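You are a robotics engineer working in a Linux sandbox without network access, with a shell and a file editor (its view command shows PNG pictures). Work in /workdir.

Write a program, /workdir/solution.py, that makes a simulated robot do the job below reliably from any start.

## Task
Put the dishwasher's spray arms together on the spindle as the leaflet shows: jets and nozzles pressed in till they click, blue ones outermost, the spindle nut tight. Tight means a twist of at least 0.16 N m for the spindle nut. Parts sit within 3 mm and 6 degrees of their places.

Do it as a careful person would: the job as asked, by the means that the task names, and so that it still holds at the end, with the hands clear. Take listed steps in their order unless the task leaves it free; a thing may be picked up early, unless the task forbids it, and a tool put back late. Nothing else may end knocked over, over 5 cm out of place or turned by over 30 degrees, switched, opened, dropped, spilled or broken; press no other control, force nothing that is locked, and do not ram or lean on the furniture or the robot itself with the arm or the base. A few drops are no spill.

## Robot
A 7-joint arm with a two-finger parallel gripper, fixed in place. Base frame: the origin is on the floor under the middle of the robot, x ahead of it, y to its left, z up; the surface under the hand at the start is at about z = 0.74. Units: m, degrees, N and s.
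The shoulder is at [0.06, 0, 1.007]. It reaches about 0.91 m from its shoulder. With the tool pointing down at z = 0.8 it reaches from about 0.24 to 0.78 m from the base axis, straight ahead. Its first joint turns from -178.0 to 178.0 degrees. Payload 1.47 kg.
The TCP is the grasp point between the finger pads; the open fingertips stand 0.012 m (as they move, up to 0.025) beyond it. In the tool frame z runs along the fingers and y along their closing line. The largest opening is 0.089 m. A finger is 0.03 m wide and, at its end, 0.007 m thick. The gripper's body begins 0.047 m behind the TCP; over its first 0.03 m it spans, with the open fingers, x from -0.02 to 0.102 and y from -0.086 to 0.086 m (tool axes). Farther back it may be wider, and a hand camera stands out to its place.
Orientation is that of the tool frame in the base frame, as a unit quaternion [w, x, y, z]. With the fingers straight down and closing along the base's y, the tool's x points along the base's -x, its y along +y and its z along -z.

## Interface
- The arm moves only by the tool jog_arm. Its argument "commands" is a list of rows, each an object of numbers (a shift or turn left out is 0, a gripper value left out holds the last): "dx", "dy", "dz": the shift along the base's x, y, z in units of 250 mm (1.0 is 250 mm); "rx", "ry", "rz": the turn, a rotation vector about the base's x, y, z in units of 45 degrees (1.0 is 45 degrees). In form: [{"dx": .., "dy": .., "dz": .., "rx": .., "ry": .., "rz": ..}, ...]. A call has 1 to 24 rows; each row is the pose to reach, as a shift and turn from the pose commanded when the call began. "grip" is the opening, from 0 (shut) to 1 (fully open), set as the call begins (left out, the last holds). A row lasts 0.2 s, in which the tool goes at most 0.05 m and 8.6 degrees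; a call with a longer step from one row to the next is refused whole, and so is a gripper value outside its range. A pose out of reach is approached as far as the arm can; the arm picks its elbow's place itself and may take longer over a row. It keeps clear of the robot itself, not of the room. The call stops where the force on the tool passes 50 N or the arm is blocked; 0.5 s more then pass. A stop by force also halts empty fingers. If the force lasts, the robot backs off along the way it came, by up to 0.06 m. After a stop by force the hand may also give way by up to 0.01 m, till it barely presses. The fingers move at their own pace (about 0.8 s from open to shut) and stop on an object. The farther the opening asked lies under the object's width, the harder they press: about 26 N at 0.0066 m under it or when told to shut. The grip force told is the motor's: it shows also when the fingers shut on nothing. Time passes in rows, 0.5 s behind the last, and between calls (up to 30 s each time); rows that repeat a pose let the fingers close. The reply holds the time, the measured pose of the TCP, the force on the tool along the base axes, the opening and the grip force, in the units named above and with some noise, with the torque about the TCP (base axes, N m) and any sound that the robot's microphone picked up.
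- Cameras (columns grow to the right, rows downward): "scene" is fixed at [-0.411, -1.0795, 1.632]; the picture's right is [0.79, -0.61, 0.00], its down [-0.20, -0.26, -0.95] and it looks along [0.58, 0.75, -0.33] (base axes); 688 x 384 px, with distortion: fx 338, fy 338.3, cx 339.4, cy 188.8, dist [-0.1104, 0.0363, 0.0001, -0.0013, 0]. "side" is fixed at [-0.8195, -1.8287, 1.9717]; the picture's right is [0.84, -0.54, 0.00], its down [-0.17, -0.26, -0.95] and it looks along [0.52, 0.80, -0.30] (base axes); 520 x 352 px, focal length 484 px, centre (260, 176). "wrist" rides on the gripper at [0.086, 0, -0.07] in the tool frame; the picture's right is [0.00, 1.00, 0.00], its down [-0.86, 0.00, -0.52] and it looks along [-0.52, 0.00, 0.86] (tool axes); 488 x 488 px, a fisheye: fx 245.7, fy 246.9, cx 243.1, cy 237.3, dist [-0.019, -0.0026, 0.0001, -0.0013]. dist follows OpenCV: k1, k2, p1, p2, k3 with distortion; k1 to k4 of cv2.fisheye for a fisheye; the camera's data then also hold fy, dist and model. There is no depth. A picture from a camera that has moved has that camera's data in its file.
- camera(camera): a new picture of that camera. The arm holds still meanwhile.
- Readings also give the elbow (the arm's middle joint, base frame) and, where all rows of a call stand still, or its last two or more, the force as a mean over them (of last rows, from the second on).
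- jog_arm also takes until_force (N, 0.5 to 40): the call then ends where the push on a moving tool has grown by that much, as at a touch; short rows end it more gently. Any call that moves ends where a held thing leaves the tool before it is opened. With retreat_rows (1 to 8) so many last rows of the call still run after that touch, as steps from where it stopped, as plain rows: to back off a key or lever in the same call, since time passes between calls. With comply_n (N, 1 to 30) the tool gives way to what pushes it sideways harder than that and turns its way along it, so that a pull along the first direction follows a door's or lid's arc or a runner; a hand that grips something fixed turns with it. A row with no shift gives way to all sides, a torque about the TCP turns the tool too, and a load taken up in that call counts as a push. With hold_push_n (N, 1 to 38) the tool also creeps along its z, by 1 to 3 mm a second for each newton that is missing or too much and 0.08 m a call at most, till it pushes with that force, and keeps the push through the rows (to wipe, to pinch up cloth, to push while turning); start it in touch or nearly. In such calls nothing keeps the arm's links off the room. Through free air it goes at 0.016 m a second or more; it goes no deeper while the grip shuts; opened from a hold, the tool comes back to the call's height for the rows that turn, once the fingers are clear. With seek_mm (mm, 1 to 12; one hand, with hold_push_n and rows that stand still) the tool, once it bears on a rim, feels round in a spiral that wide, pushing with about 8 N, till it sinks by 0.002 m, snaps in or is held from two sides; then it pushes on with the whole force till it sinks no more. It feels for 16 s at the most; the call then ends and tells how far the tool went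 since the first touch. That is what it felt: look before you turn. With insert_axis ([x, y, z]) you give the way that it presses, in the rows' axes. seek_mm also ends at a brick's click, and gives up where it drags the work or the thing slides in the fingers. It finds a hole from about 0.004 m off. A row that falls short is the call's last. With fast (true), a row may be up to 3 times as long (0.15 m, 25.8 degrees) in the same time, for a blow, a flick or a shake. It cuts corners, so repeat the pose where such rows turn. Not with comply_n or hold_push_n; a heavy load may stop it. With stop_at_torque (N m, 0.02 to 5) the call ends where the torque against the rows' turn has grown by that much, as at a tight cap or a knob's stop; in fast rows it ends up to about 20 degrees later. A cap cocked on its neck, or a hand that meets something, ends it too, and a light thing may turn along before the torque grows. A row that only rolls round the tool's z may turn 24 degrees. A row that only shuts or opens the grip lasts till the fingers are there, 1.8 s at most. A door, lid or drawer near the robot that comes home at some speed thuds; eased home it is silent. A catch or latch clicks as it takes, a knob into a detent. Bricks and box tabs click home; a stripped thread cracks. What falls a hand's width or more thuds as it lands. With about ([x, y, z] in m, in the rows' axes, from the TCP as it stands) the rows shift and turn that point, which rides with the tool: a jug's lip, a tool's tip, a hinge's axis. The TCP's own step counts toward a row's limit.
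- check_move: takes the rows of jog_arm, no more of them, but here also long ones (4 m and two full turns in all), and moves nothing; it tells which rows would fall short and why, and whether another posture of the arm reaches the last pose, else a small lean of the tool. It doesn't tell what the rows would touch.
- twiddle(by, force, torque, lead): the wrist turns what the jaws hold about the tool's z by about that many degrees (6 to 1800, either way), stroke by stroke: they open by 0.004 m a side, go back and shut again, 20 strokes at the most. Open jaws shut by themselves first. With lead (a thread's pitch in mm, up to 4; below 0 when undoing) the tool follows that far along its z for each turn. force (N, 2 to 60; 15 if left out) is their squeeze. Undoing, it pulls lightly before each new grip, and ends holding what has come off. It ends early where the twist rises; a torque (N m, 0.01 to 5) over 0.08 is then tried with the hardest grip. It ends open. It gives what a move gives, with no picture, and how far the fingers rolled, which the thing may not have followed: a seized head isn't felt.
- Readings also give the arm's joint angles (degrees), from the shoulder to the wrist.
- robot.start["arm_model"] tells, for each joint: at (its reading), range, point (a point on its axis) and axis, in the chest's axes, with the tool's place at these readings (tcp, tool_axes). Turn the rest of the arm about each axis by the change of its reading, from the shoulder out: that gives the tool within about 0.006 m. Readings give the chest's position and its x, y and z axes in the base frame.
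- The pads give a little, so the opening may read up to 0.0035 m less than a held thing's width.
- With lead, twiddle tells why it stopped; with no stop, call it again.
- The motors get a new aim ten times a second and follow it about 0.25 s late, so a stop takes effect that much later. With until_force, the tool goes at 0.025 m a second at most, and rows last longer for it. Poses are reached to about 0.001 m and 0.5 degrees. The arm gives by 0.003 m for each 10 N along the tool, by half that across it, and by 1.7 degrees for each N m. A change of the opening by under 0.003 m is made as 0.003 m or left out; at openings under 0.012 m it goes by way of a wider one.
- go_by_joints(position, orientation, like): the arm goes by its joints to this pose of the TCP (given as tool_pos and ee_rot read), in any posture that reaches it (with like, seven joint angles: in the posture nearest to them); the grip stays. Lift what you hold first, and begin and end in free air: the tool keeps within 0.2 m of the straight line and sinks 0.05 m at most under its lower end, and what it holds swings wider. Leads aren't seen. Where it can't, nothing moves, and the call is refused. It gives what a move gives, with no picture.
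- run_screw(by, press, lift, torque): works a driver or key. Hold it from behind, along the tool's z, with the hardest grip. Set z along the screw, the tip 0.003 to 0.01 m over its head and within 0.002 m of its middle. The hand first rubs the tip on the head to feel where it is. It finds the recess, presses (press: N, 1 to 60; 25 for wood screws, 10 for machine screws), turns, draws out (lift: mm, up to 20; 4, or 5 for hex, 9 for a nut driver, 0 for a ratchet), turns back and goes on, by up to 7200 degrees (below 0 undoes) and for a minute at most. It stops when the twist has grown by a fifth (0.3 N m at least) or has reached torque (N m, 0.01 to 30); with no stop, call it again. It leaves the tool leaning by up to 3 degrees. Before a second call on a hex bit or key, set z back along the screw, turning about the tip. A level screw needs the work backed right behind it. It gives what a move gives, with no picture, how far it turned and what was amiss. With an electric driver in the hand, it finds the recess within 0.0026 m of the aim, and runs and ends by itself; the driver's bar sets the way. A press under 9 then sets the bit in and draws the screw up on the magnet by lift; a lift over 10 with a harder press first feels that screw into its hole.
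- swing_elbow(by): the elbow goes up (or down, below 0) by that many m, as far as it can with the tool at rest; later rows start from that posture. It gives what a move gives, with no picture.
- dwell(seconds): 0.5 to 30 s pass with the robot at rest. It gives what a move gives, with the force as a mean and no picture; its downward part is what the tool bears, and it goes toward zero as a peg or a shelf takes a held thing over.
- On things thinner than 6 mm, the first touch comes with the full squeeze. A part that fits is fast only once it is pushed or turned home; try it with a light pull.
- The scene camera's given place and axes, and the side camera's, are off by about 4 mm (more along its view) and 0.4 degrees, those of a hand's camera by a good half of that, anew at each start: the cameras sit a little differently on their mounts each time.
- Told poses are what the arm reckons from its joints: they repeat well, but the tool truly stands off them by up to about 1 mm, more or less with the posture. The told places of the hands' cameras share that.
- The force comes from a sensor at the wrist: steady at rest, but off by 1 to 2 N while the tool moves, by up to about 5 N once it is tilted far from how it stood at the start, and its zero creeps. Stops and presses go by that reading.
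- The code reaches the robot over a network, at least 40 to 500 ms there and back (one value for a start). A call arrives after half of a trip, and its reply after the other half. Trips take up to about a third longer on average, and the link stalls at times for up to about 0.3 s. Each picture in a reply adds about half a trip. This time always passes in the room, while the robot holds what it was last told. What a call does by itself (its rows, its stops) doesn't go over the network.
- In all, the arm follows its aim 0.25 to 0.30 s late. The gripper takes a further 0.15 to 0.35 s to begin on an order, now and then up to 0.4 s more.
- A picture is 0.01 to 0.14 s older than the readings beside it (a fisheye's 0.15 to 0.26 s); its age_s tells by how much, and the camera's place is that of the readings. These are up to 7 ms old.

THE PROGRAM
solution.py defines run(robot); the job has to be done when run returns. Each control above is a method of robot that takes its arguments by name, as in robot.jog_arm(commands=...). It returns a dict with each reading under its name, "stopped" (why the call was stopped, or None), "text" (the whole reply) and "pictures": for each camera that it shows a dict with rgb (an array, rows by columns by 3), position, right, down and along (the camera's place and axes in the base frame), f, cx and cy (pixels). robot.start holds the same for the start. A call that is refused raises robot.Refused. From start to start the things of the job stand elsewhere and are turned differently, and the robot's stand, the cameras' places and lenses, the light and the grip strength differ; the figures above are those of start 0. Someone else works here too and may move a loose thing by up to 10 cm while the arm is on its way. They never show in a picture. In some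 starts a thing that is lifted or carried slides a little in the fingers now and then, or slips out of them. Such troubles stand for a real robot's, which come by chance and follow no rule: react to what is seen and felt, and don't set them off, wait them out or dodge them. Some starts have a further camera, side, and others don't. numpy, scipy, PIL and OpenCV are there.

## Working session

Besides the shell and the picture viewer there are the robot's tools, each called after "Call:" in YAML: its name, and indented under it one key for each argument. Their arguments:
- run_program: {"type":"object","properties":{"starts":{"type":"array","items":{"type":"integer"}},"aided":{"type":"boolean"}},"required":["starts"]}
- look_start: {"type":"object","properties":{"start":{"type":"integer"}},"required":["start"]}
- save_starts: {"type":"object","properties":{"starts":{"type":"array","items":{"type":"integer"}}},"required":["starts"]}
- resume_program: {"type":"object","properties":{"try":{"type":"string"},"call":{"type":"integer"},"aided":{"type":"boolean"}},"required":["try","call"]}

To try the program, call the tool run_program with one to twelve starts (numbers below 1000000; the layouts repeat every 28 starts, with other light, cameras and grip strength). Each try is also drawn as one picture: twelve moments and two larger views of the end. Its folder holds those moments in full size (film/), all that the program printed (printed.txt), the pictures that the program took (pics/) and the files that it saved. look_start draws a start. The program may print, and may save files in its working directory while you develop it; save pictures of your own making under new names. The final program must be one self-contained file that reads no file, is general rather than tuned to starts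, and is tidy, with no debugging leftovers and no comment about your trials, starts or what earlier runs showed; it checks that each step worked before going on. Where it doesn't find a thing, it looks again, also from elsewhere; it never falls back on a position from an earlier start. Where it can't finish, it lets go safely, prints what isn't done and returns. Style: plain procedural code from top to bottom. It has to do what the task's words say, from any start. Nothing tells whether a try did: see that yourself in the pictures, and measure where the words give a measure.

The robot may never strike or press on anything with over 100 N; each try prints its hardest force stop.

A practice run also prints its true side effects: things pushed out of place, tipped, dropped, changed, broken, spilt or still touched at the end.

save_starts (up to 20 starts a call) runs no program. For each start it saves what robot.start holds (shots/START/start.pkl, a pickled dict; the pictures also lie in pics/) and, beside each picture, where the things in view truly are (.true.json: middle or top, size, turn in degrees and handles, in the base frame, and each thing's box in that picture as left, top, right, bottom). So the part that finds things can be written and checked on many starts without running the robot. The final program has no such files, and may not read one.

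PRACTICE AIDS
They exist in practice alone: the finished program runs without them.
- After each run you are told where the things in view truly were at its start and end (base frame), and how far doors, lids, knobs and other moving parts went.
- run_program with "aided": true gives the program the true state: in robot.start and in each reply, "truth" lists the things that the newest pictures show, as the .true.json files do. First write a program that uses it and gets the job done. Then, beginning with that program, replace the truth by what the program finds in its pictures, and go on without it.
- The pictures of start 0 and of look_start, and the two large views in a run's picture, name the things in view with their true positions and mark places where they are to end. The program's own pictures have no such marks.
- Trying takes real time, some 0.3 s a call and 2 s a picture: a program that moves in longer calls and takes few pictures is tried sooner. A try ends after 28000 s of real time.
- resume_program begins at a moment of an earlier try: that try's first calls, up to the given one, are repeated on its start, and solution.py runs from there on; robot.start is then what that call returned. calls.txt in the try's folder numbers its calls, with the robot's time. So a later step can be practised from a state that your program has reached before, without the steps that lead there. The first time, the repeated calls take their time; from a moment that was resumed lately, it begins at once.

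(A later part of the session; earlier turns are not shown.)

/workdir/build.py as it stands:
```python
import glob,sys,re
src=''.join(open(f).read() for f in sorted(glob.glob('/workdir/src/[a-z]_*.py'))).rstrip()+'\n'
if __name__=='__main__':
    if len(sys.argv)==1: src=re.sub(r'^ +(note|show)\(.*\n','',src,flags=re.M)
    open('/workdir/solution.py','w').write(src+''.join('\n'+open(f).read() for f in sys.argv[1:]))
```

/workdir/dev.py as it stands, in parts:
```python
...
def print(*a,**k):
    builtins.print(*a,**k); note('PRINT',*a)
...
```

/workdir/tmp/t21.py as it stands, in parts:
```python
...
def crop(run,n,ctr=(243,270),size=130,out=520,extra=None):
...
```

Call:
run_program:
  starts: [1011,1015,1018,1020,1023,1024,1025,1026,1027,1028,1029,1030]

```text
start 1011: the program ran to its end; ended at 1120 s after 504 calls; force stops 0; side effects: none; picture: runs/040_start1011/film.png
truly, at the start (base frame, m): bearing ring middle [0.64, -0.033, 0.745], turned -98.0 degrees; wide wash arm middle [0.448, 0.355, 0.752], turned 94.0 degrees; spacer sleeve middle [0.7, -0.072, 0.752], turned 84.0 degrees; narrow rinse arm middle [0.771, 0.063, 0.749], turned 91.0 degrees; blue drive jet middle [0.479, 0.003, 0.749], turned 7.0 degrees; grey wash jet middle [0.678, 0.277, 0.749], turned 161.0 degrees; grey wash jet middle [0.512, 0.117, 0.749], turned -33.0 degrees; grey wash jet middle [0.691, -0.032, 0.749], turned -14.0 degrees; grey wash jet middle [0.585, 0.299, 0.749], turned 39.0 degrees; blue drive jet middle [0.701, 0.463, 0.749], turned 39.0 degrees; brass rinse nozzle middle [0.703, 0.223, 0.747], turned -120.0 degrees; brass rinse nozzle middle [0.532, 0.252, 0.747], turned 94.0 degrees; brass rinse nozzle middle [0.702, 0.164,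 0.747], turned 150.0 degrees; spindle nut middle [0.519, -0.125, 0.749], turned 28.0 degrees
truly, at the end (base frame, m): bearing ring middle [0.651, 0.095, 0.78], turned -45.0 degrees; wide wash arm middle [0.65, 0.095, 0.797], turned 89.0 degrees; spacer sleeve middle [0.651, 0.095, 0.821], turned 106.0 degrees; narrow rinse arm middle [0.65, 0.096, 0.842], turned 60.0 degrees; blue drive jet middle [0.652, 0.245, 0.805], turned 124.0 degrees; grey wash jet middle [0.649, -0.005, 0.805], turned 150.0 degrees; grey wash jet middle [0.651, 0.145, 0.805], turned 174.0 degrees; grey wash jet middle [0.65, 0.045, 0.805], turned 162.0 degrees; grey wash jet middle [0.652, 0.195, 0.805], turned -124.0 degrees; blue drive jet middle [0.649, -0.055, 0.805], turned -111.0 degrees; brass rinse nozzle middle [0.62, 0.044, 0.849], turned 156.0 degrees; brass rinse nozzle middle [0.713, 0.203, 0.849], turned 167.0 degrees; brass rinse nozzle middle [0.587, -0.012, 0.849], turned -61.0 degrees; brass rinse nozzle middle [0.681, 0.147, 0.849], turned 178.0 degrees; spindle nut middle [0.65, 0.095, 0.861], turned 51.0 degrees
grey jet: the grey jet is no longer where it was

start 1015: the program ran to its end; ended at 1012 s after 459 calls; force stops 0; side effects: none; picture: runs/040_start1015/film.png
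truly, at the start (base frame, m): bearing ring middle [0.705, -0.278, 0.745], turned 98.0 degrees; wide wash arm middle [0.603, -0.186, 0.752], turned -92.0 degrees; spacer sleeve middle [0.562, -0.409, 0.752], turned -74.0 degrees; narrow rinse arm middle [0.81, -0.155, 0.749], turned -90.0 degrees; blue drive jet middle [0.516, 0.212, 0.749], turned 160.0 degrees; grey wash jet middle [0.695, 0.193, 0.749], turned -45.0 degrees; grey wash jet middle [0.703, -0.021, 0.749], turned 165.0 degrees; grey wash jet middle [0.676, -0.065, 0.749], turned -133.0 degrees; blue drive jet middle [0.693, -0.224, 0.749], turned -36.0 degrees; brass rinse nozzle middle [0.702, 0.238, 0.747], turned 139.0 degrees; brass rinse nozzle middle [0.535, 0.088, 0.747], turned 40.0 degrees; brass rinse nozzle middle [0.517, -0.084, 0.747], turned -120.0 degrees; spindle nut middle [0.48, -0.176, 0.749], turned 86.0 degrees
truly, at the end (base frame, m): bearing ring middle [0.701, -0.155, 0.78], turned 125.0 degrees; wide wash arm middle [0.7, -0.155, 0.797], turned -90.0 degrees; spacer sleeve middle [0.701, -0.155, 0.821], turned -43.0 degrees; narrow rinse arm middle [0.7, -0.154, 0.842], turned -120.0 degrees; blue drive jet middle [0.701, -0.005, 0.805], turned -167.0 degrees; grey wash jet middle [0.7, -0.055, 0.805], turned -155.0 degrees; grey wash jet middle [0.7, -0.105, 0.805], turned -147.0 degrees; grey wash jet middle [0.699, -0.255, 0.805], turned -174.0 degrees; blue drive jet middle [0.699, -0.305, 0.805], turned -128.0 degrees; brass rinse nozzle middle [0.638, -0.263, 0.849], turned -130.0 degrees; brass rinse nozzle middle [0.73, -0.102, 0.849], turned 163.0 degrees; brass rinse nozzle middle [0.763, -0.046, 0.849], turned 100.0 degrees; brass rinse nozzle middle [0.67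, -0.207, 0.849], turned 119.0 degrees; spindle nut middle [0.7, -0.155, 0.861], turned 94.0 degrees
ring: the ring is no longer where it was

start 1018: the program ran to its end; ended at 951 s after 435 calls; force stops 0; side effects: none; picture: runs/040_start1018/film.png
truly, at the start (base frame, m): bearing ring middle [0.664, -0.273, 0.745], turned 11.0 degrees; wide wash arm middle [0.532, -0.011, 0.752], turned -89.0 degrees; spacer sleeve middle [0.81, -0.323, 0.752], turned -163.0 degrees; narrow rinse arm middle [0.702, -0.064, 0.749], turned 57.0 degrees; blue drive jet middle [0.582, 0.199, 0.749], turned 173.0 degrees; grey wash jet middle [0.623, 0.368, 0.749], turned -123.0 degrees; grey wash jet middle [0.745, 0.121, 0.749], turned -72.0 degrees; grey wash jet middle [0.631, 0.114, 0.749], turned -132.0 degrees; grey wash jet middle [0.478, 0.294, 0.749], turned 108.0 degrees; blue drive jet middle [0.469, -0.03, 0.749], turned -90.0 degrees; brass rinse nozzle middle [0.686, 0.159, 0.747], turned -168.0 degrees; brass rinse nozzle middle [0.541, 0.398, 0.747], turned 28.0 degrees; brass rinse nozzle middle [0.42, 0.08, 0.747], turned -169.0 degrees; brass rinse nozzle middle [0.425, 0.18, 0.747], turned 101.0 degrees; spindle nut middle [0.58, -0.294, 0.749], turned 73.0 degrees
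truly, at the end (base frame, m): bearing ring middle [0.65, -0.005, 0.78], turned 57.0 degrees; wide wash arm middle [0.65, -0.005, 0.797], turned -90.0 degrees; spacer sleeve middle [0.65, -0.005, 0.821], turned 180.0 degrees; narrow rinse arm middle [0.65, -0.005, 0.842], turned 60.0 degrees; blue drive jet middle [0.65, -0.155, 0.805], turned -113.0 degrees; grey wash jet middle [0.65, 0.095, 0.805], turned -175.0 degrees; grey wash jet middle [0.65, -0.105, 0.805], turned -158.0 degrees; grey wash jet middle [0.65, 0.045, 0.805], turned -158.0 degrees; grey wash jet middle [0.65, -0.055, 0.805], turned -168.0 degrees; blue drive jet middle [0.65, 0.145, 0.805], turned 169.0 degrees; brass rinse nozzle middle [0.68, 0.047, 0.849], turned 153.0 degrees; brass rinse nozzle middle [0.588, -0.113, 0.849], turned -86.0 degrees; brass rinse nozzle middle [0.712, 0.104, 0.849], turned 111.0 degrees; brass rinse nozzle middle [0.62, -0.057, 0.849], turned 130.0 degrees; spindle nut middle [0.65, -0.005, 0.861], turned 103.0 degrees

start 1020: the program ran to its end; ended at 1121 s after 527 calls; force stops 0; side effects: none; picture: runs/040_start1020/film.png
truly, at the start (base frame, m): bearing ring middle [0.455, -0.332, 0.745], turned -78.0 degrees; wide wash arm middle [0.535, -0.105, 0.752], turned -90.0 degrees; spacer sleeve middle [0.53, -0.448, 0.752], turned -62.0 degrees; narrow rinse arm middle [0.646, -0.351, 0.749], turned 92.0 degrees; blue drive jet middle [0.688, 0.024, 0.749], turned 8.0 degrees; grey wash jet middle [0.701, 0.072, 0.749], turned -143.0 degrees; grey wash jet middle [0.709, -0.019, 0.749], turned -105.0 degrees; grey wash jet middle [0.411, -0.062, 0.749], turned 61.0 degrees; grey wash jet middle [0.692, -0.156, 0.749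], turned 74.0 degrees; blue drive jet middle [0.472, -0.173, 0.749], turned 95.0 degrees; brass rinse nozzle middle [0.614, 0.011, 0.747], turned -175.0 degrees; brass rinse nozzle middle [0.449, 0.153, 0.747], turned 139.0 degrees; spindle nut middle [0.59, -0.187, 0.749], turned 82.0 degrees
truly, at the end (base frame, m): bearing ring middle [0.65, -0.105, 0.78], turned -42.0 degrees; wide wash arm middle [0.651, -0.105, 0.797], turned -89.0 degrees; spacer sleeve middle [0.65, -0.105, 0.821], turned -27.0 degrees; narrow rinse arm middle [0.65, -0.105, 0.842], turned 61.0 degrees; blue drive jet middle [0.652, -0.255, 0.805], turned -133.0 degrees; grey wash jet middle [0.649, -0.005, 0.805], turned -166.0 degrees; grey wash jet middle [0.652, -0.205, 0.805], turned 150.0 degrees; grey wash jet middle [0.65, -0.055, 0.805], turned 29.0 degrees; blue drive jet middle [0.649, 0.045, 0.805], turned -161.0 degrees; brass rinse nozzle middle [0.711, 0.005, 0.849], turned 121.0 degrees; brass rinse nozzle middle [0.68, -0.052, 0.849], turned 178.0 degrees; brass rinse nozzle middle [0.589, -0.214, 0.849], turned -101.0 degrees; brass rinse nozzle middle [0.621, -0.157, 0.849], turned 117.0 degrees; spindle nut middle [0.65, -0.105, 0.861], turned 89.0 degrees
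wide arm: the grey jet is no longer where it was
narrow arm: the held thing left the tool; the commanded pose is now the measured one

start 1023: the program ran to its end; ended at 1172 s after 601 calls; force stops 0; side effects: none; picture: runs/040_start1023/film.png
truly, at the start (base frame, m): bearing ring middle [0.692, -0.274, 0.745], turned 93.0 degrees; wide wash arm middle [0.451, -0.166, 0.752], turned -97.0 degrees; spacer sleeve middle [0.538, -0.256, 0.752], turned -138.0 degrees; narrow rinse arm middle [0.763, -0.183, 0.749], turned 83.0 degrees; blue drive jet middle [0.603, 0.012, 0.749], turned -167.0 degrees; grey wash jet middle [0.755, 0.193, 0.749], turned -77.0 degrees; grey wash jet middle [0.648, -0.026, 0.749], turned -42.0 degrees; blue drive jet middle [0.589, -0.235, 0.749], turned 159.0 degrees; brass rinse nozzle middle [0.562, -0.19, 0.747], turned -58.0 degrees; brass rinse nozzle middle [0.48, 0.118, 0.747], turned 60.0 degrees; brass rinse nozzle middle [0.613, -0.088, 0.747], turned 95.0 degrees; brass rinse nozzle middle [0.494, 0.06, 0.747], turned -102.0 degrees; spindle nut middle [0.704, -0.484, 0.749], turned -87.0 degrees
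truly, at the end (base frame, m): bearing ring middle [0.651, -0.155, 0.78], turned 150.0 degrees; wide wash arm middle [0.65, -0.156, 0.797], turned -90.0 degrees; spacer sleeve middle [0.65, -0.155, 0.821], turned -137.0 degrees; narrow rinse arm middle [0.65, -0.155, 0.842], turned 60.0 degrees; blue drive jet middle [0.65, -0.006, 0.805], turned -178.0 degrees; grey wash jet middle [0.65, -0.056, 0.805], turned -165.0 degrees; grey wash jet middle [0.65, -0.106, 0.805], turned -177.0 degrees; grey wash jet middle [0.65, -0.256, 0.805], turned -140.0 degrees; blue drive jet middle [0.65, -0.306, 0.805], turned -163.0 degrees; brass rinse nozzle middle [0.712, -0.046, 0.849], turned 77.0 degrees; brass rinse nozzle middle [0.621, -0.207, 0.849], turned 132.0 degrees; brass rinse nozzle middle [0.588, -0.263, 0.849], turned -138.0 degrees; brass rinse nozzle middle [0.68, -0.103, 0.849], turned 155.0 degrees; spindle nut middle [0.65, -0.155, 0.861], turned -58.0 degrees; red knob middle [0.55, 0.335, 0.754], turned -90.0 degrees
grey jet: the grey jet cannot be brought to its place in this grasp
grey jet: the grey jet has shifted in the fingers

start 1024: the program ran to its end; ended at 1116 s after 549 calls; force stops 0; side effects: none; picture: runs/040_start1024/film.png
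truly, at the start (base frame, m): bearing ring middle [0.594, -0.335, 0.745], turned 99.0 degrees; wide wash arm middle [0.468, -0.15, 0.752], turned 136.0 degrees; spacer sleeve middle [0.688, -0.053, 0.752], turned -92.0 degrees; narrow rinse arm middle [0.74, -0.123, 0.749], turned -93.0 degrees; blue drive jet middle [0.758, 0.101, 0.749], turned 5.0 degrees; grey wash jet middle [0.619, 0.024, 0.749], turned -15.0 degrees; grey wash jet middle [0.642, -0.031, 0.749], turned 11.0 degrees; grey wash jet middle [0.818, 0.222, 0.749], turned 12.0 degrees; grey wash jet middle [0.571, 0.219, 0.749], turned -15.0 degrees; blue drive jet middle [0.421, 0.166, 0.749], turned 3.0 degrees; brass rinse nozzle middle [0.72, 0.237, 0.747], turned -5.0 degrees; brass rinse nozzle middle [0.791, 0.049, 0.747], turned 10.0 degrees; brass rinse nozzle middle [0.634, 0.289, 0.747], turned 131.0 degrees; brass rinse nozzle middle [0.683, 0.294, 0.747], turned 144.0 degrees; spindle nut middle [0.674, -0.262, 0.749], turned -4.0 degrees; red knob middle [0.55, 0.385, 0.754], turned -90.0 degrees
truly, at the end (base frame, m): bearing ring middle [0.65, -0.105, 0.78], turned 151.0 degrees; wide wash arm middle [0.65, -0.105, 0.797], turned 90.0 degrees; spacer sleeve middle [0.651, -0.105, 0.821], turned -87.0 degrees; narrow rinse arm middle [0.65, -0.105, 0.842], turned -120.0 degrees; blue drive jet middle [0.65, 0.045, 0.805], turned -129.0 degrees; grey wash jet middle [0.65, -0.055, 0.805], turned 175.0 degrees; grey wash jet middle [0.65, -0.205, 0.805], turned -158.0 degrees; grey wash jet middle [0.65, -0.005, 0.805], turned -138.0 degrees; blue drive jet middle [0.65, -0.255, 0.805], turned -14.0 degrees; brass rinse nozzle middle [0.589, -0.214, 0.849], turned -34.0 degrees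; brass rinse nozzle middle [0.68, -0.053, 0.849], turned 155.0 degrees; brass rinse nozzle middle [0.621, -0.157, 0.849], turned 122.0 degrees; brass rinse nozzle middle [0.712, 0.004, 0.849], turned 105.0 degrees; spindle nut middle [0.65, -0.105, 0.861], turned 20.0 degrees
blue jet: the blue jet is no longer where it was

start 1025: the program ran to its end; ended at 1323 s after 604 calls; force stops 0; side effects: none; picture: runs/040_start1025/film.png
truly, at the start (base frame, m): bearing ring middle [0.547, -0.215, 0.745], turned -31.0 degrees; wide wash arm middle [0.438, -0.027, 0.752], turned 179.0 degrees; spacer sleeve middle [0.459, -0.101, 0.752], turned -118.0 degrees; narrow rinse arm middle [0.723, -0.112, 0.749], turned 65.0 degrees; blue drive jet middle [0.592, -0.088, 0.749], turned 104.0 degrees; grey wash jet middle [0.788, 0.123, 0.749], turned 112.0 degrees; grey wash jet middle [0.608, 0.267, 0.749], turned -22.0 degrees; grey wash jet middle [0.651, 0.281, 0.749], turned 108.0 degrees; grey wash jet middle [0.52, 0.041, 0.749], turned -69.0 degrees; blue drive jet middle [0.527, -0.157, 0.749], turned 25.0 degrees; brass rinse nozzle middle [0.592, 0.068, 0.747], turned -84.0 degrees; brass rinse nozzle middle [0.585, 0.233, 0.747], turned -1.0 degrees; spindle nut middle [0.571, -0.391, 0.749], turned -153.0 degrees
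truly, at the end (base frame, m): bearing ring middle [0.65, -0.105, 0.78], turned 4.0 degrees; wide wash arm middle [0.65, -0.105, 0.797], turned -90.0 degrees; spacer sleeve middle [0.651, -0.105, 0.821], turned -113.0 degrees; narrow rinse arm middle [0.65, -0.104, 0.842], turned 61.0 degrees; blue drive jet middle [0.65, -0.255, 0.805], turned -155.0 degrees; grey wash jet middle [0.65, -0.205, 0.805], turned 97.0 degrees; grey wash jet middle [0.65, -0.005, 0.805], turned -167.0 degrees; grey wash jet middle [0.65, -0.055, 0.805], turned 146.0 degrees; blue drive jet middle [0.65, 0.045, 0.805], turned -162.0 degrees; brass rinse nozzle middle [0.679, -0.052, 0.849], turned 159.0 degrees; brass rinse nozzle middle [0.621, -0.157, 0.849], turned 133.0 degrees; brass rinse nozzle middle [0.589, -0.214, 0.849], turned -139.0 degrees; brass rinse nozzle middle [0.711, 0.005, 0.849], turned -40.0 degrees; spindle nut middle [0.65, -0.105, 0.861], turned -118.0 degrees
wide arm: the held thing left the tool; the commanded pose is now the measured one
grey jet: no grey jet could be taken
grey jet: the grey jet cannot be brought to its place in this grasp

start 1026: the program ran to its end; ended at 1226 s after 483 calls; force stops 0; side effects: none; picture: runs/040_start1026/film.png
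truly, at the start (base frame, m): bearing ring middle [0.482, -0.417, 0.745], turned 179.0 degrees; wide wash arm middle [0.485, -0.21, 0.752], turned 153.0 degrees; spacer sleeve middle [0.722, -0.288, 0.752], turned -15.0 degrees; narrow rinse arm middle [0.731, -0.066, 0.749], turned -88.0 degrees; grey wash jet middle [0.658, 0.056, 0.749], turned 17.0 degrees; grey wash jet middle [0.444, 0.08, 0.749], turned -86.0 degrees; grey wash jet middle [0.509, 0.147, 0.749], turned 127.0 degrees; grey wash jet middle [0.484, 0.251, 0.749], turned 120.0 degrees; blue drive jet middle [0.739, 0.274, 0.749], turned 138.0 degrees; brass rinse nozzle middle [0.588, -0.017, 0.747], turned 35.0 degrees; brass rinse nozzle middle [0.378, 0.128, 0.747], turned -160.0 degrees; brass rinse nozzle middle [0.553, 0.031, 0.747], turned -49.0 degrees; spindle nut middle [0.619, -0.436, 0.749], turned -9.0 degrees
truly, at the end (base frame, m): bearing ring middle [0.651, -0.105, 0.78], turned -145.0 degrees; wide wash arm middle [0.65, -0.105, 0.797], turned -89.0 degrees; spacer sleeve middle [0.65, -0.105, 0.821], turned 51.0 degrees; narrow rinse arm middle [0.65, -0.105, 0.842], turned -119.0 degrees; blue drive jet middle [0.648, 0.045, 0.805], turned -135.0 degrees; grey wash jet middle [0.649, -0.055, 0.805], turned -144.0 degrees; grey wash jet middle [0.651, -0.205, 0.805], turned -151.0 degrees; grey wash jet middle [0.649, -0.005, 0.805], turned -136.0 degrees; blue drive jet middle [0.652, -0.255, 0.805], turned 147.0 degrees; brass rinse nozzle middle [0.621, -0.157, 0.849], turned 123.0 degrees; brass rinse nozzle middle [0.59, -0.214, 0.849], turned -109.0 degrees; brass rinse nozzle middle [0.71, 0.005, 0.849], turned 117.0 degrees; brass rinse nozzle middle [0.679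, -0.052, 0.849], turned 162.0 degrees; spindle nut middle [0.65, -0.105, 0.861], turned 12.0 degrees
wide arm: the nozzle is no longer where it was

start 1027: the program ran to its end; ended at 950 s after 444 calls; force stops 0; side effects: none; picture: runs/040_start1027/film.png
truly, at the start (base frame, m): bearing ring middle [0.771, -0.288, 0.745], turned -25.0 degrees; wide wash arm middle [0.533, -0.077, 0.752], turned -90.0 degrees; spacer sleeve middle [0.689, -0.192, 0.752], turned 170.0 degrees; narrow rinse arm middle [0.775, 0.012, 0.749], turned -95.0 degrees; blue drive jet middle [0.558, 0.201, 0.749], turned -173.0 degrees; grey wash jet middle [0.424, 0.041, 0.749], turned 27.0 degrees; grey wash jet middle [0.719, 0.095, 0.749], turned 156.0 degrees; grey wash jet middle [0.794, 0.26, 0.749], turned 47.0 degrees; grey wash jet middle [0.549, 0.142, 0.749], turned -117.0 degrees; blue drive jet middle [0.58, 0.084, 0.749], turned -37.0 degrees; brass rinse nozzle middle [0.421, 0.14, 0.747], turned 46.0 degrees; brass rinse nozzle middle [0.642, 0.121, 0.747], turned 60.0 degrees; brass rinse nozzle middle [0.385, 0.093, 0.747], turned -45.0 degrees; spindle nut middle [0.659, -0.118, 0.749], turned 91.0 degrees
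truly, at the end (base frame, m): bearing ring middle [0.651, -0.005, 0.78], turned 21.0 degrees; wide wash arm middle [0.651, -0.005, 0.797], turned -92.0 degrees; spacer sleeve middle [0.65, -0.005, 0.821], turned -175.0 degrees; narrow rinse arm middle [0.65, -0.005, 0.842], turned -120.0 degrees; blue drive jet middle [0.655, 0.145, 0.805], turned -162.0 degrees; grey wash jet middle [0.654, 0.095, 0.805], turned -153.0 degrees; grey wash jet middle [0.648, -0.105, 0.805], turned -160.0 degrees; grey wash jet middle [0.652, 0.045, 0.805], turned 130.0 degrees; blue drive jet middle [0.646, -0.155, 0.805], turned -104.0 degrees; brass rinse nozzle middle [0.62, -0.057, 0.849], turned 130.0 degrees; brass rinse nozzle middle [0.587, -0.114, 0.849], turned -86.0 degrees; brass rinse nozzle middle [0.68, 0.047, 0.849], turned 150.0 degrees; brass rinse nozzle middle [0.712, 0.103, 0.849], turned 113.0 degrees; spindle nut middle [0.65, -0.005, 0.861], turned 111.0 degrees

start 1028: the program ran to its end; ended at 1527 s after 797 calls; force stops 0; side effects: none; picture: runs/040_start1028/film.png
truly, at the start (base frame, m): bearing ring middle [0.683, -0.37, 0.745], turned -170.0 degrees; wide wash arm middle [0.443, -0.178, 0.752], turned 57.0 degrees; spacer sleeve middle [0.651, -0.27, 0.752], turned -109.0 degrees; narrow rinse arm middle [0.75, -0.014, 0.749], turned -81.0 degrees; blue drive jet middle [0.396, 0.084, 0.749], turned 138.0 degrees; grey wash jet middle [0.603, 0.119, 0.749], turned 82.0 degrees; grey wash jet middle [0.451, 0.214, 0.749], turned -51.0 degrees; grey wash jet middle [0.681, 0.151, 0.749], turned -104.0 degrees; grey wash jet middle [0.542, 0.049, 0.749], turned 95.0 degrees; blue drive jet middle [0.709, 0.39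, 0.749], turned -69.0 degrees; brass rinse nozzle middle [0.588, 0.052, 0.747], turned 179.0 degrees; brass rinse nozzle middle [0.516, 0.25, 0.747], turned 161.0 degrees; brass rinse nozzle middle [0.526, 0.111, 0.747], turned 162.0 degrees; brass rinse nozzle middle [0.761, 0.376, 0.747], turned 70.0 degrees; spindle nut middle [0.637, -0.089, 0.749], turned 137.0 degrees; red knob middle [0.55, 0.485, 0.754], turned -90.0 degrees
truly, at the end (base frame, m): bearing ring middle [0.65, -0.006, 0.78], turned -86.0 degrees; wide wash arm middle [0.651, -0.005, 0.797], turned -1.0 degrees; spacer sleeve middle [0.651, -0.005, 0.821], turned -171.0 degrees; narrow rinse arm middle [0.651, -0.005, 0.842], turned 148.0 degrees; blue drive jet middle [0.801, -0.006, 0.805], turned 86.0 degrees; grey wash jet middle [0.551, -0.004, 0.805], turned 83.0 degrees; grey wash jet middle [0.701, -0.005, 0.805], turned 78.0 degrees; grey wash jet middle [0.751, -0.006, 0.805], turned 127.0 degrees; grey wash jet middle [0.601, -0.004, 0.805], turned 47.0 degrees; blue drive jet middle [0.501, -0.004, 0.805], turned 90.0 degrees; brass rinse nozzle middle [0.757, -0.071, 0.849], turned 10.0 degrees; brass rinse nozzle middle [0.6, 0.026, 0.849], turned 50.0 degrees; brass rinse nozzle middle [0.702, -0.037, 0.849], turned 45.0 degrees; brass rinse nozzle middle [0.544, 0.061, 0.849], turned 147.0 degrees
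grey jet: the grey jet is no longer where it was
narrow arm: stopped in row 2: the held thing left the tool; the commanded pose is now the measured one
nut: the held thing left the tool; the commanded pose is now the measured one
nut: no nut is to be seen
nut: no nut is to be seen
nut: no nut is to be seen
nut: no nut is to be seen
nut: no nut is to be seen
nut: no nut is to be seen
nut: no nut is to be seen
not done: nut

start 1029: the program ran to its end; ended at 1106 s after 490 calls; force stops 0; side effects: none; picture: runs/040_start1029/film.png
truly, at the start (base frame, m): bearing ring middle [0.445, -0.389, 0.745], turned -172.0 degrees; wide wash arm middle [0.514, -0.191, 0.752], turned -91.0 degrees; spacer sleeve middle [0.627, -0.358, 0.752], turned 150.0 degrees; narrow rinse arm middle [0.74, -0.12, 0.749], turned -88.0 degrees; blue drive jet middle [0.511, 0.193, 0.749], turned -36.0 degrees; grey wash jet middle [0.59, -0.007, 0.749], turned -163.0 degrees; grey wash jet middle [0.465, 0.041, 0.749], turned 96.0 degrees; grey wash jet middle [0.796, 0.191, 0.749], turned 43.0 degrees; grey wash jet middle [0.507, 0.141, 0.749], turned 53.0 degrees; blue drive jet middle [0.644, 0.258, 0.749], turned 100.0 degrees; brass rinse nozzle middle [0.419, -0.121, 0.747], turned 177.0 degrees; spindle nut middle [0.589, -0.269, 0.749], turned -137.0 degrees
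truly, at the end (base frame, m): bearing ring middle [0.651, -0.155, 0.78], turned -144.0 degrees; wide wash arm middle [0.65, -0.155, 0.797], turned -89.0 degrees; spacer sleeve middle [0.65, -0.155, 0.821], turned -179.0 degrees; narrow rinse arm middle [0.65, -0.155, 0.842], turned -119.0 degrees; blue drive jet middle [0.649, -0.005, 0.805], turned 164.0 degrees; grey wash jet middle [0.651, -0.255, 0.805], turned -126.0 degrees; grey wash jet middle [0.649, -0.055, 0.805], turned -178.0 degrees; grey wash jet middle [0.65, -0.105, 0.805], turned 126.0 degrees; blue drive jet middle [0.652, -0.305, 0.805], turned -129.0 degrees; brass rinse nozzle middle [0.712, -0.046, 0.849], turned 102.0 degrees; brass rinse nozzle middle [0.589, -0.264, 0.849], turned -83.0 degrees; brass rinse nozzle middle [0.621, -0.207, 0.849], turned 123.0 degrees; brass rinse nozzle middle [0.68, -0.102, 0.849], turned 118.0 degrees; spindle nut middle [0.65, -0.155, 0.861], turned -105.0 degrees; red knob middle [0.55, 0.335, 0.754], turned -90.0 degrees
ring: the ring is no longer where it was

start 1030: the program ran to its end; ended at 951 s after 435 calls; force stops 0; side effects: none; picture: runs/040_start1030/film.png
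truly, at the start (base frame, m): bearing ring middle [0.464, -0.217, 0.745], turned -53.0 degrees; wide wash arm middle [0.536, -0.09, 0.752], turned -91.0 degrees; spacer sleeve middle [0.645, -0.283, 0.752], turned 1.0 degrees; narrow rinse arm middle [0.721, -0.164, 0.749], turned -92.0 degrees; blue drive jet middle [0.465, -0.057, 0.749], turned 93.0 degrees; grey wash jet middle [0.526, 0.256, 0.749], turned -8.0 degrees; grey wash jet middle [0.601, -0.073, 0.749], turned -118.0 degrees; blue drive jet middle [0.653, 0.037, 0.749], turned 159.0 degrees; brass rinse nozzle middle [0.426, 0.161, 0.747], turned -142.0 degrees; brass rinse nozzle middle [0.481, -0.133, 0.747], turned -86.0 degrees; brass rinse nozzle middle [0.673, -0.013, 0.747], turned -136.0 degrees; brass rinse nozzle middle [0.395, -0.084, 0.747], turned -150.0 degrees; spindle nut middle [0.645, -0.354, 0.749], turned 140.0 degrees
truly, at the end (base frame, m): bearing ring middle [0.651, -0.105, 0.78], turned -17.0 degrees; wide wash arm middle [0.65, -0.105, 0.797], turned -90.0 degrees; spacer sleeve middle [0.65, -0.105, 0.821], turned 37.0 degrees; narrow rinse arm middle [0.65, -0.105, 0.842], turned -120.0 degrees; blue drive jet middle [0.651, 0.045, 0.805], turned -154.0 degrees; grey wash jet middle [0.65, -0.055, 0.805], turned 125.0 degrees; grey wash jet middle [0.65, -0.205, 0.805], turned 178.0 degrees; grey wash jet middle [0.65, -0.005, 0.805], turned -166.0 degrees; blue drive jet middle [0.65, -0.255, 0.805], turned -101.0 degrees; brass rinse nozzle middle [0.62, -0.157, 0.849], turned 121.0 degrees; brass rinse nozzle middle [0.68, -0.053, 0.849], turned 162.0 degrees; brass rinse nozzle middle [0.713, 0.004, 0.849], turned 84.0 degrees; brass rinse nozzle middle [0.587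, -0.213, 0.849], turned -109.0 degrees; spindle nut middle [0.65, -0.105, 0.861], turned 161.0 degrees
```

View /workdir/runs/040_start1028/film.png

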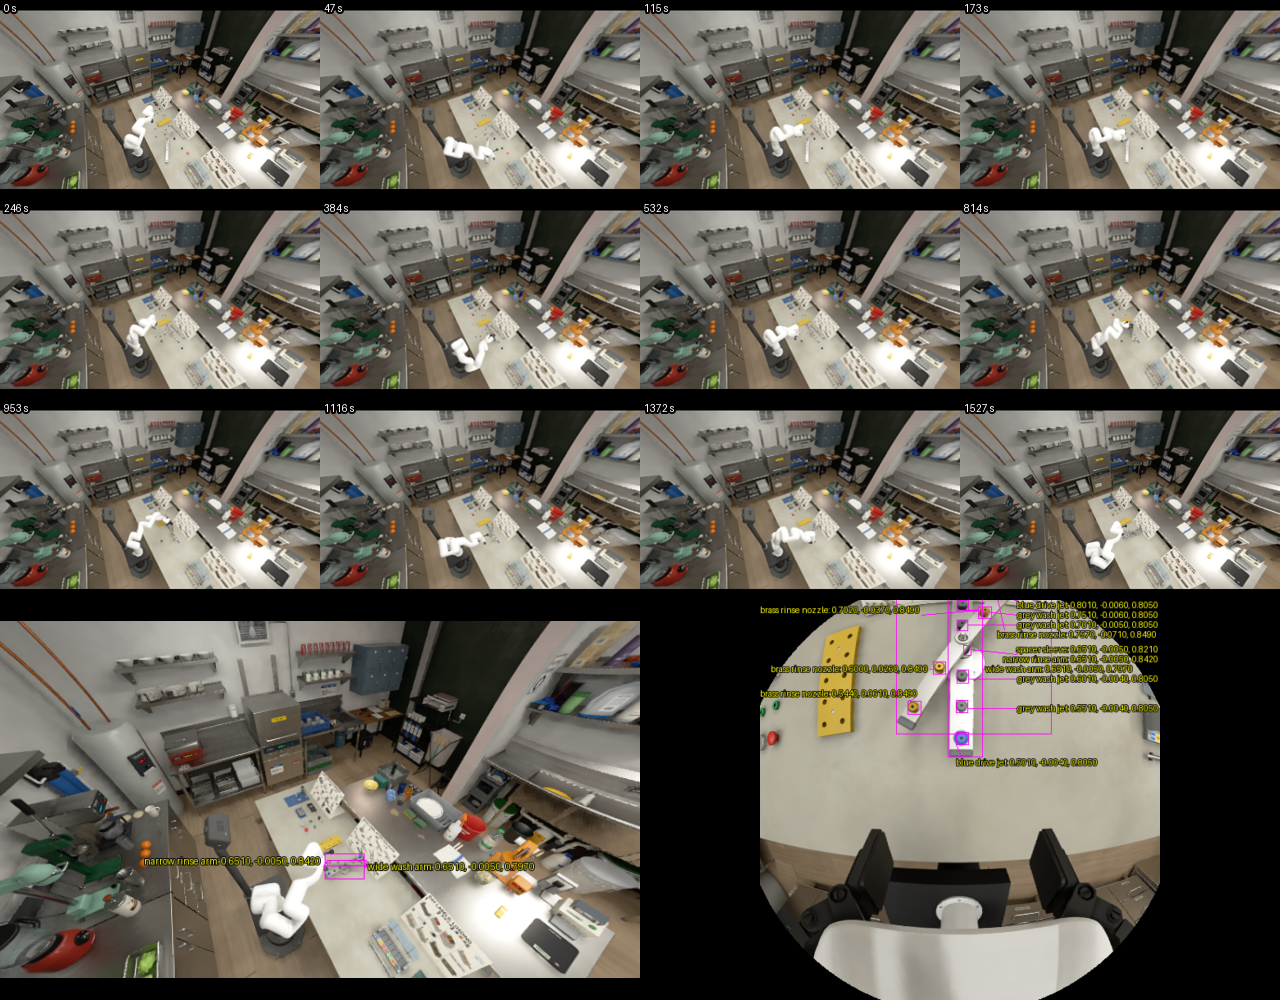

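```bash
cd /workdir/runs/040_start1028 && ls; cat printed.txt | tail -30; ls pics | wc -l; ls pics | tail -5; grep -n -i "left the tool\|thud\|heard" calls.txt | tail -20; sed -n 1,5p calls.txt | cut -c1-300
```

```text
calls.txt
film
film.png
pics
printed.txt
solution.py
grey jet: the grey jet is no longer where it was
narrow arm: stopped in row 2: the held thing left the tool; the commanded pose is now the measured one
nut: the held thing left the tool; the commanded pose is now the measured one
nut: no nut is to be seen
nut: no nut is to be seen
nut: no nut is to be seen
nut: no nut is to be seen
nut: no nut is to be seen
nut: no nut is to be seen
nut: no nut is to be seen
not done: nut
360
835_wrist.png
837_wrist.json
837_wrist.png
855_wrist.json
855_wrist.png
1 0.9 s jog_arm
2 4.4 s go_by_joints
3 4.8 s camera
4 7.9 s jog_arm
5 8.3 s camera
```

```bash
cd /workdir/runs/040_start1028 && sed -n 490,600p calls.txt | paste - - - - | column -t | cut -c1-200; ls pics/*.png | sed 's/pics\///;s/_wrist.png//' | tr '\n' ' '; cat /workdir/tmp/lib.py; cat pics/855_wrist.json
```

```text
000_scene.png 000_side.png 000 003 006 009 012 014 017 019 022 024 027 031 035 041 054 058 065 075 079 086 094 097 102 111 114 121 131 134 145 160 166 170 172 174 176 178 181 183 185 189 192 203 216 219 228 242 246 251 261 264 272 286 289 299 314 318 325 340 343 346 352 362 365 374 377 379 381 383 385 387 389 391 396 399 404 413 417 422 425 442 445 450 453 468 471 476 482 486 493 496 506 509 525 528 533 543 546 553 556 572 575 578 585 588 590 592 594 596 598 601 603 606 610 613 615 617 619 621 623 625 627 629 631 650 654 657 659 661 663 665 667 669 671 689 693 696 698 700 702 704 706 708 710 712 714 733 737 740 742 744 746 748 750 752 754 772 776 779 781 783 785 787 789 791 793 795 797 816 820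 823 825 827 829 831 833 835 837 855 import sys,pickle,glob,time; sys.path.insert(0,'/workdir')
import build
exec(build.src)
np.set_printoptions(precision=2,suppress=True,linewidth=200)
def note(*a): print('   ',*['%.2f'%x if isinstance(x,float) else x for x in a])
def pic(run,n):
    run=sorted(glob.glob(f'/workdir/runs/{run}*'),key=len)[0]
    d=pickle.load(open(f'{run}/p{n}.pkl','rb')); WORLD.clear(); WORLD.update(d['world']); WORLD['truth']=d.get('truth'); WORLD.setdefault('strange',[])
    return make_view(d['pictures']['wrist'],pose()[0],WORLD['now']['width'])
_NAMES={'ring':'bearing ring','spacer':'spacer sleeve','nut':'spindle nut','grey jet':'grey wash jet','blue jet':'blue drive jet','nozzle':'brass rinse nozzle','wide arm':'wide wash arm','narrow arm':'narrow rinse arm'}
def check_held():
    h=WORLD['held']; p,R=held_pose(); c=middle_of(dict(h,p=p,R=R))+(R[:,2]*ARMS[h['kind']]['top']/2*MM if h['kind'] in ARMS else 0)
    T=[t for t in WORLD['truth'] or [] if t['name']==_NAMES[h['kind']]]
    if not T: return 'no truth'
    t=min(T,key=lambda t:norm(c-t['centre'])); return f"true-est (tool) {np.round((t['centre']-c)@pose()[1]/MM,1)} tilt true {t['tilt']} est {angle_between(R[:,2],Z):.1f}"
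{"position": [0.6209, -0.004, 1.0599], "right": [0.0035, -1.0, -0.0016], "down": [-0.9608, -0.0039, 0.2773], "along": [-0.2773, 0.0006, -0.9608], "f": 245.7, "cx": 243.1, "cy": 237.3, "fy": 246.9, "dist": [-0.019, -0.0026, 0.0001, -0.0013], "model": "fisheye", "age_s": 0.213}bash: column: command not found
```

```bash
cd /workdir/runs/040_start1028 && sed -n 520,600p calls.txt | paste - - - - | cut -c1-200; python3 - <<'EOF'
from PIL import Image, ImageDraw
ns=[572,575,578,585,588,590,592,594,596,598,601,603]
W=Image.new('RGB',(488*4,400*3))
for i,n in enumerate(ns):
    im=Image.open(f'pics/{n:03d}_wrist.png').convert('RGB').crop((0,0,488,400)); ImageDraw.Draw(im).text((5,5),str(n),fill='yellow')
    W.paste(im,(i%4*488,i//4*400))
W.save('/workdir/tmp/m1028.png')
EOF
```

```text
520 1074.4 s camera	521 1076.2 s jog_arm	522 1078.9 s jog_arm	523 1079.3 s camera
524 1081.7 s jog_arm	525 1085.2 s jog_arm	526 1087.4 s go_by_joints	527 1089.3 s dwell
528 1090.7 s go_by_joints	529 1092.8 s jog_arm	530 1093.2 s camera	531 1094.7 s jog_arm
532 1097.4 s go_by_joints	533 1097.7 s camera	534 1101.0 s jog_arm	535 1101.4 s camera
536 1103.8 s jog_arm	537 1104.2 s camera	538 1106.5 s jog_arm	539 1106.9 s camera
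540 1109.3 s jog_arm	541 1109.7 s camera	542 1112.0 s jog_arm	543 1112.3 s camera
544 1115.6 s jog_arm	545 1116.0 s camera	546 1118.4 s jog_arm	547 1118.8 s camera
548 1125.6 s go_by_joints	549 1126.7 s jog_arm	550 1127.1 s camera	551 1129.3 s dwell
552 1130.4 s go_by_joints	553 1131.6 s jog_arm	554 1131.9 s camera	555 1133.3 s jog_arm
556 1136.3 s go_by_joints	557 1136.7 s camera	558 1139.7 s jog_arm	559 1140.1 s camera
560 1142.8 s jog_arm	561 1143.2 s camera	562 1145.6 s jog_arm	563 1145.9 s camera
564 1148.2 s jog_arm	565 1148.6 s camera	566 1151.5 s jog_arm	567 1151.9 s camera
568 1154.2 s jog_arm	569 1154.6 s camera	570 1156.9 s jog_arm	571 1157.2 s camera
572 1159.8 s jog_arm	573 1160.2 s camera	574 1162.5 s jog_arm	575 1162.9 s camera
576 1167.7 s jog_arm	577 1170.6 s go_by_joints	578 1173.4 s go_by_joints	579 1175.7 s jog_arm
580 1178.6 s jog_arm	581 1180.8 s jog_arm	582 1182.9 s jog_arm	583 1184.2 s jog_arm
584 1185.5 s jog_arm	585 1186.8 s jog_arm	586 1188.2 s jog_arm	587 1189.5 s jog_arm
588 1191.0 s jog_arm	589 1192.5 s jog_arm	590 1194.3 s jog_arm	591 1197.8 s go_by_joints
592 1199.5 s jog_arm	593 1200.1 s camera	594 1202.3 s dwell	595 1203.4 s go_by_joints
596 1204.5 s jog_arm	597 1204.8 s camera	598 1206.3 s jog_arm	599 1208.9 s go_by_joints
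600 1209.3 s camera			
```

View /workdir/tmp/m1028.png

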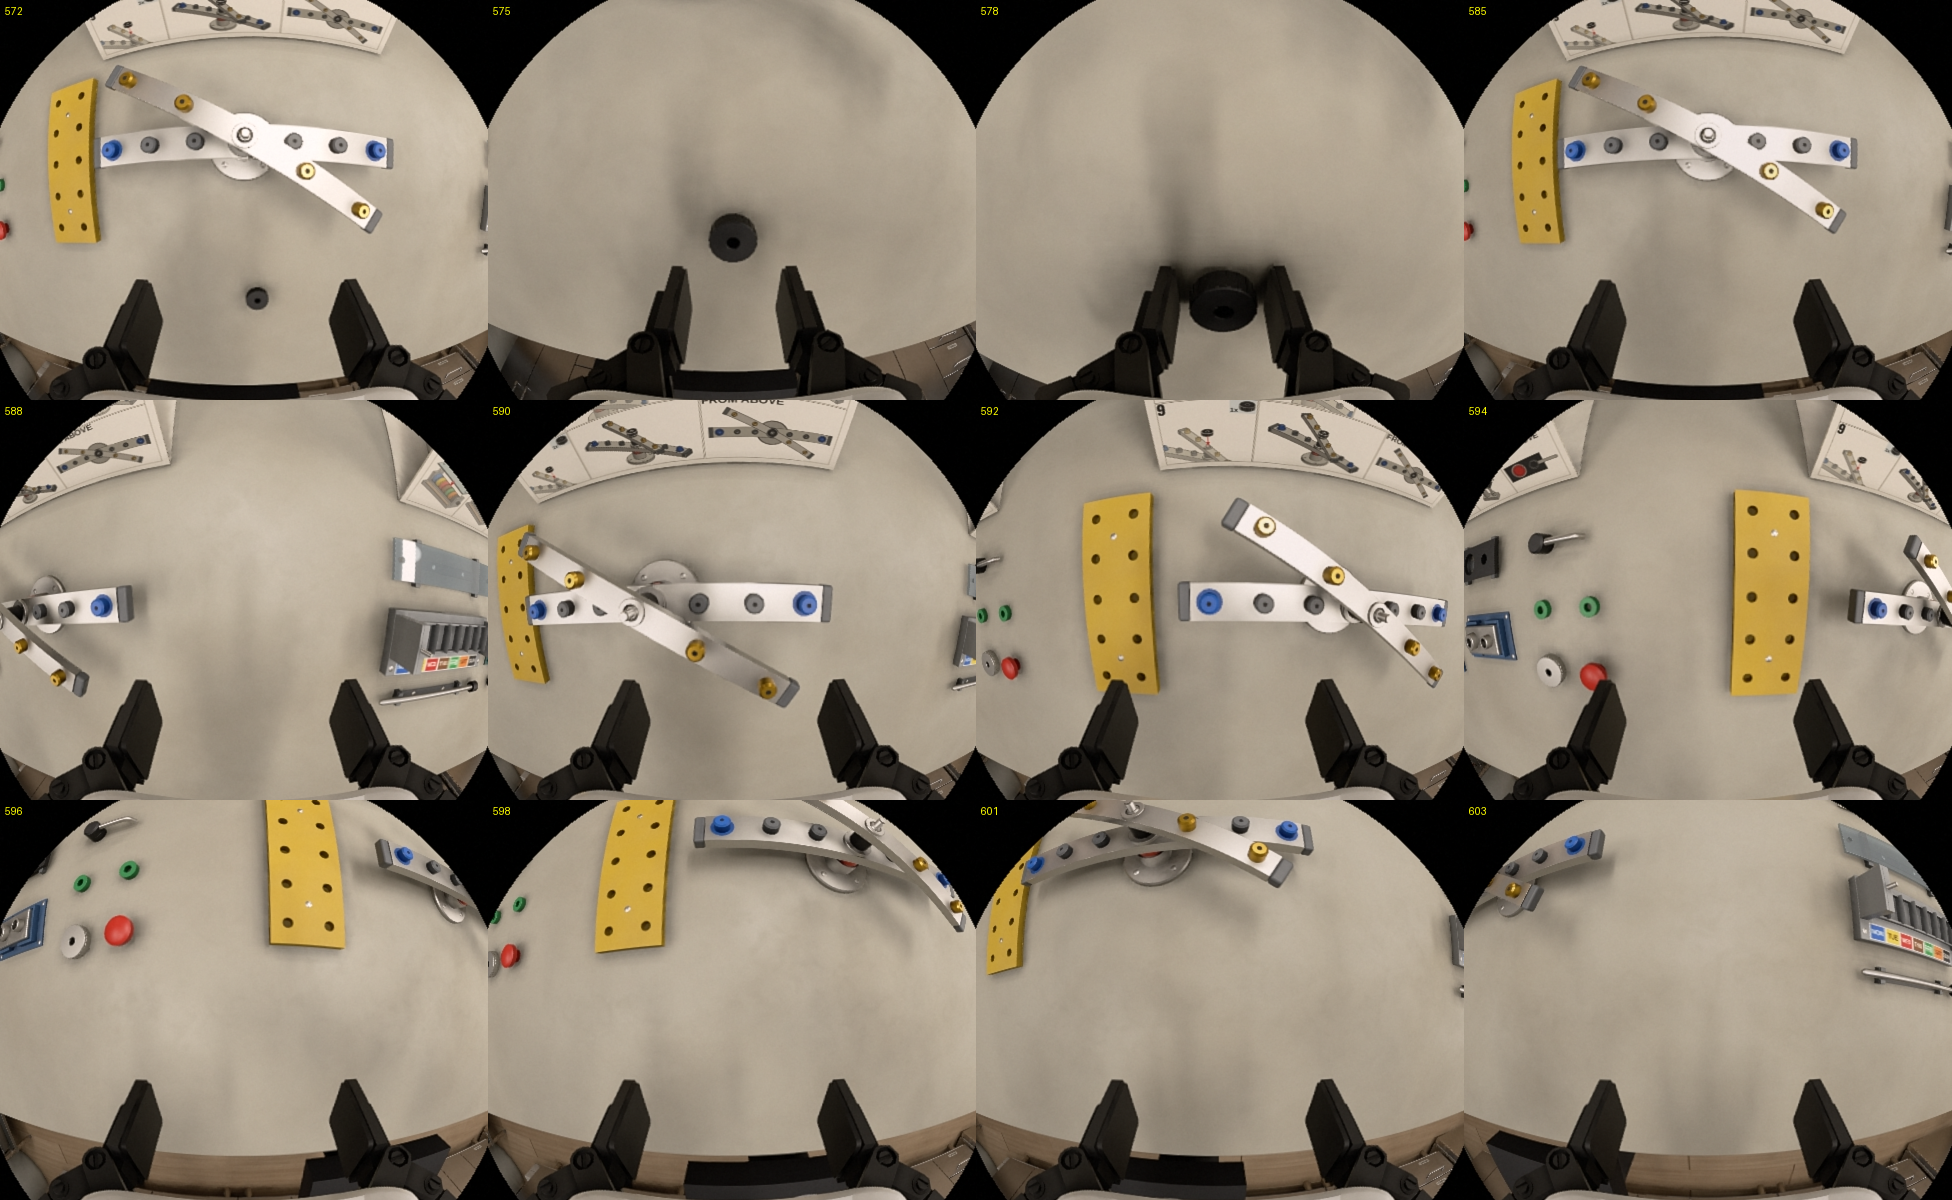

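```bash
cd /workdir/runs/040_start1028 && ls film; python3 - <<'EOF'
from PIL import Image, ImageDraw
ns=[613,615,617,619,621,623,625,627,629,631,650,654]
W=Image.new('RGB',(488*4,440*3))
for i,n in enumerate(ns):
    im=Image.open(f'pics/{n:03d}_wrist.png').convert('RGB').crop((0,0,488,440)); ImageDraw.Draw(im).text((5,5),str(n),fill='yellow')
    W.paste(im,(i%4*488,i//4*440))
W.save('/workdir/tmp/m1028b.png')
import glob
for f in sorted(glob.glob('film/*')): print(f, Image.open(f).size if f.endswith(('png','jpg')) else '')
EOF
```

```text
00_0s.png
01_47s.png
02_115s.png
03_173s.png
04_246s.png
05_384s.png
06_532s.png
07_814s.png
08_953s.png
09_1116s.png
10_1372s.png
11_1527s.png
film/00_0s.png (640, 400)
film/01_47s.png (640, 400)
film/02_115s.png (640, 400)
film/03_173s.png (640, 400)
film/04_246s.png (640, 400)
film/05_384s.png (640, 400)
film/06_532s.png (640, 400)
film/07_814s.png (640, 400)
film/08_953s.png (640, 400)
film/09_1116s.png (640, 400)
film/10_1372s.png (640, 400)
film/11_1527s.png (640, 400)
```

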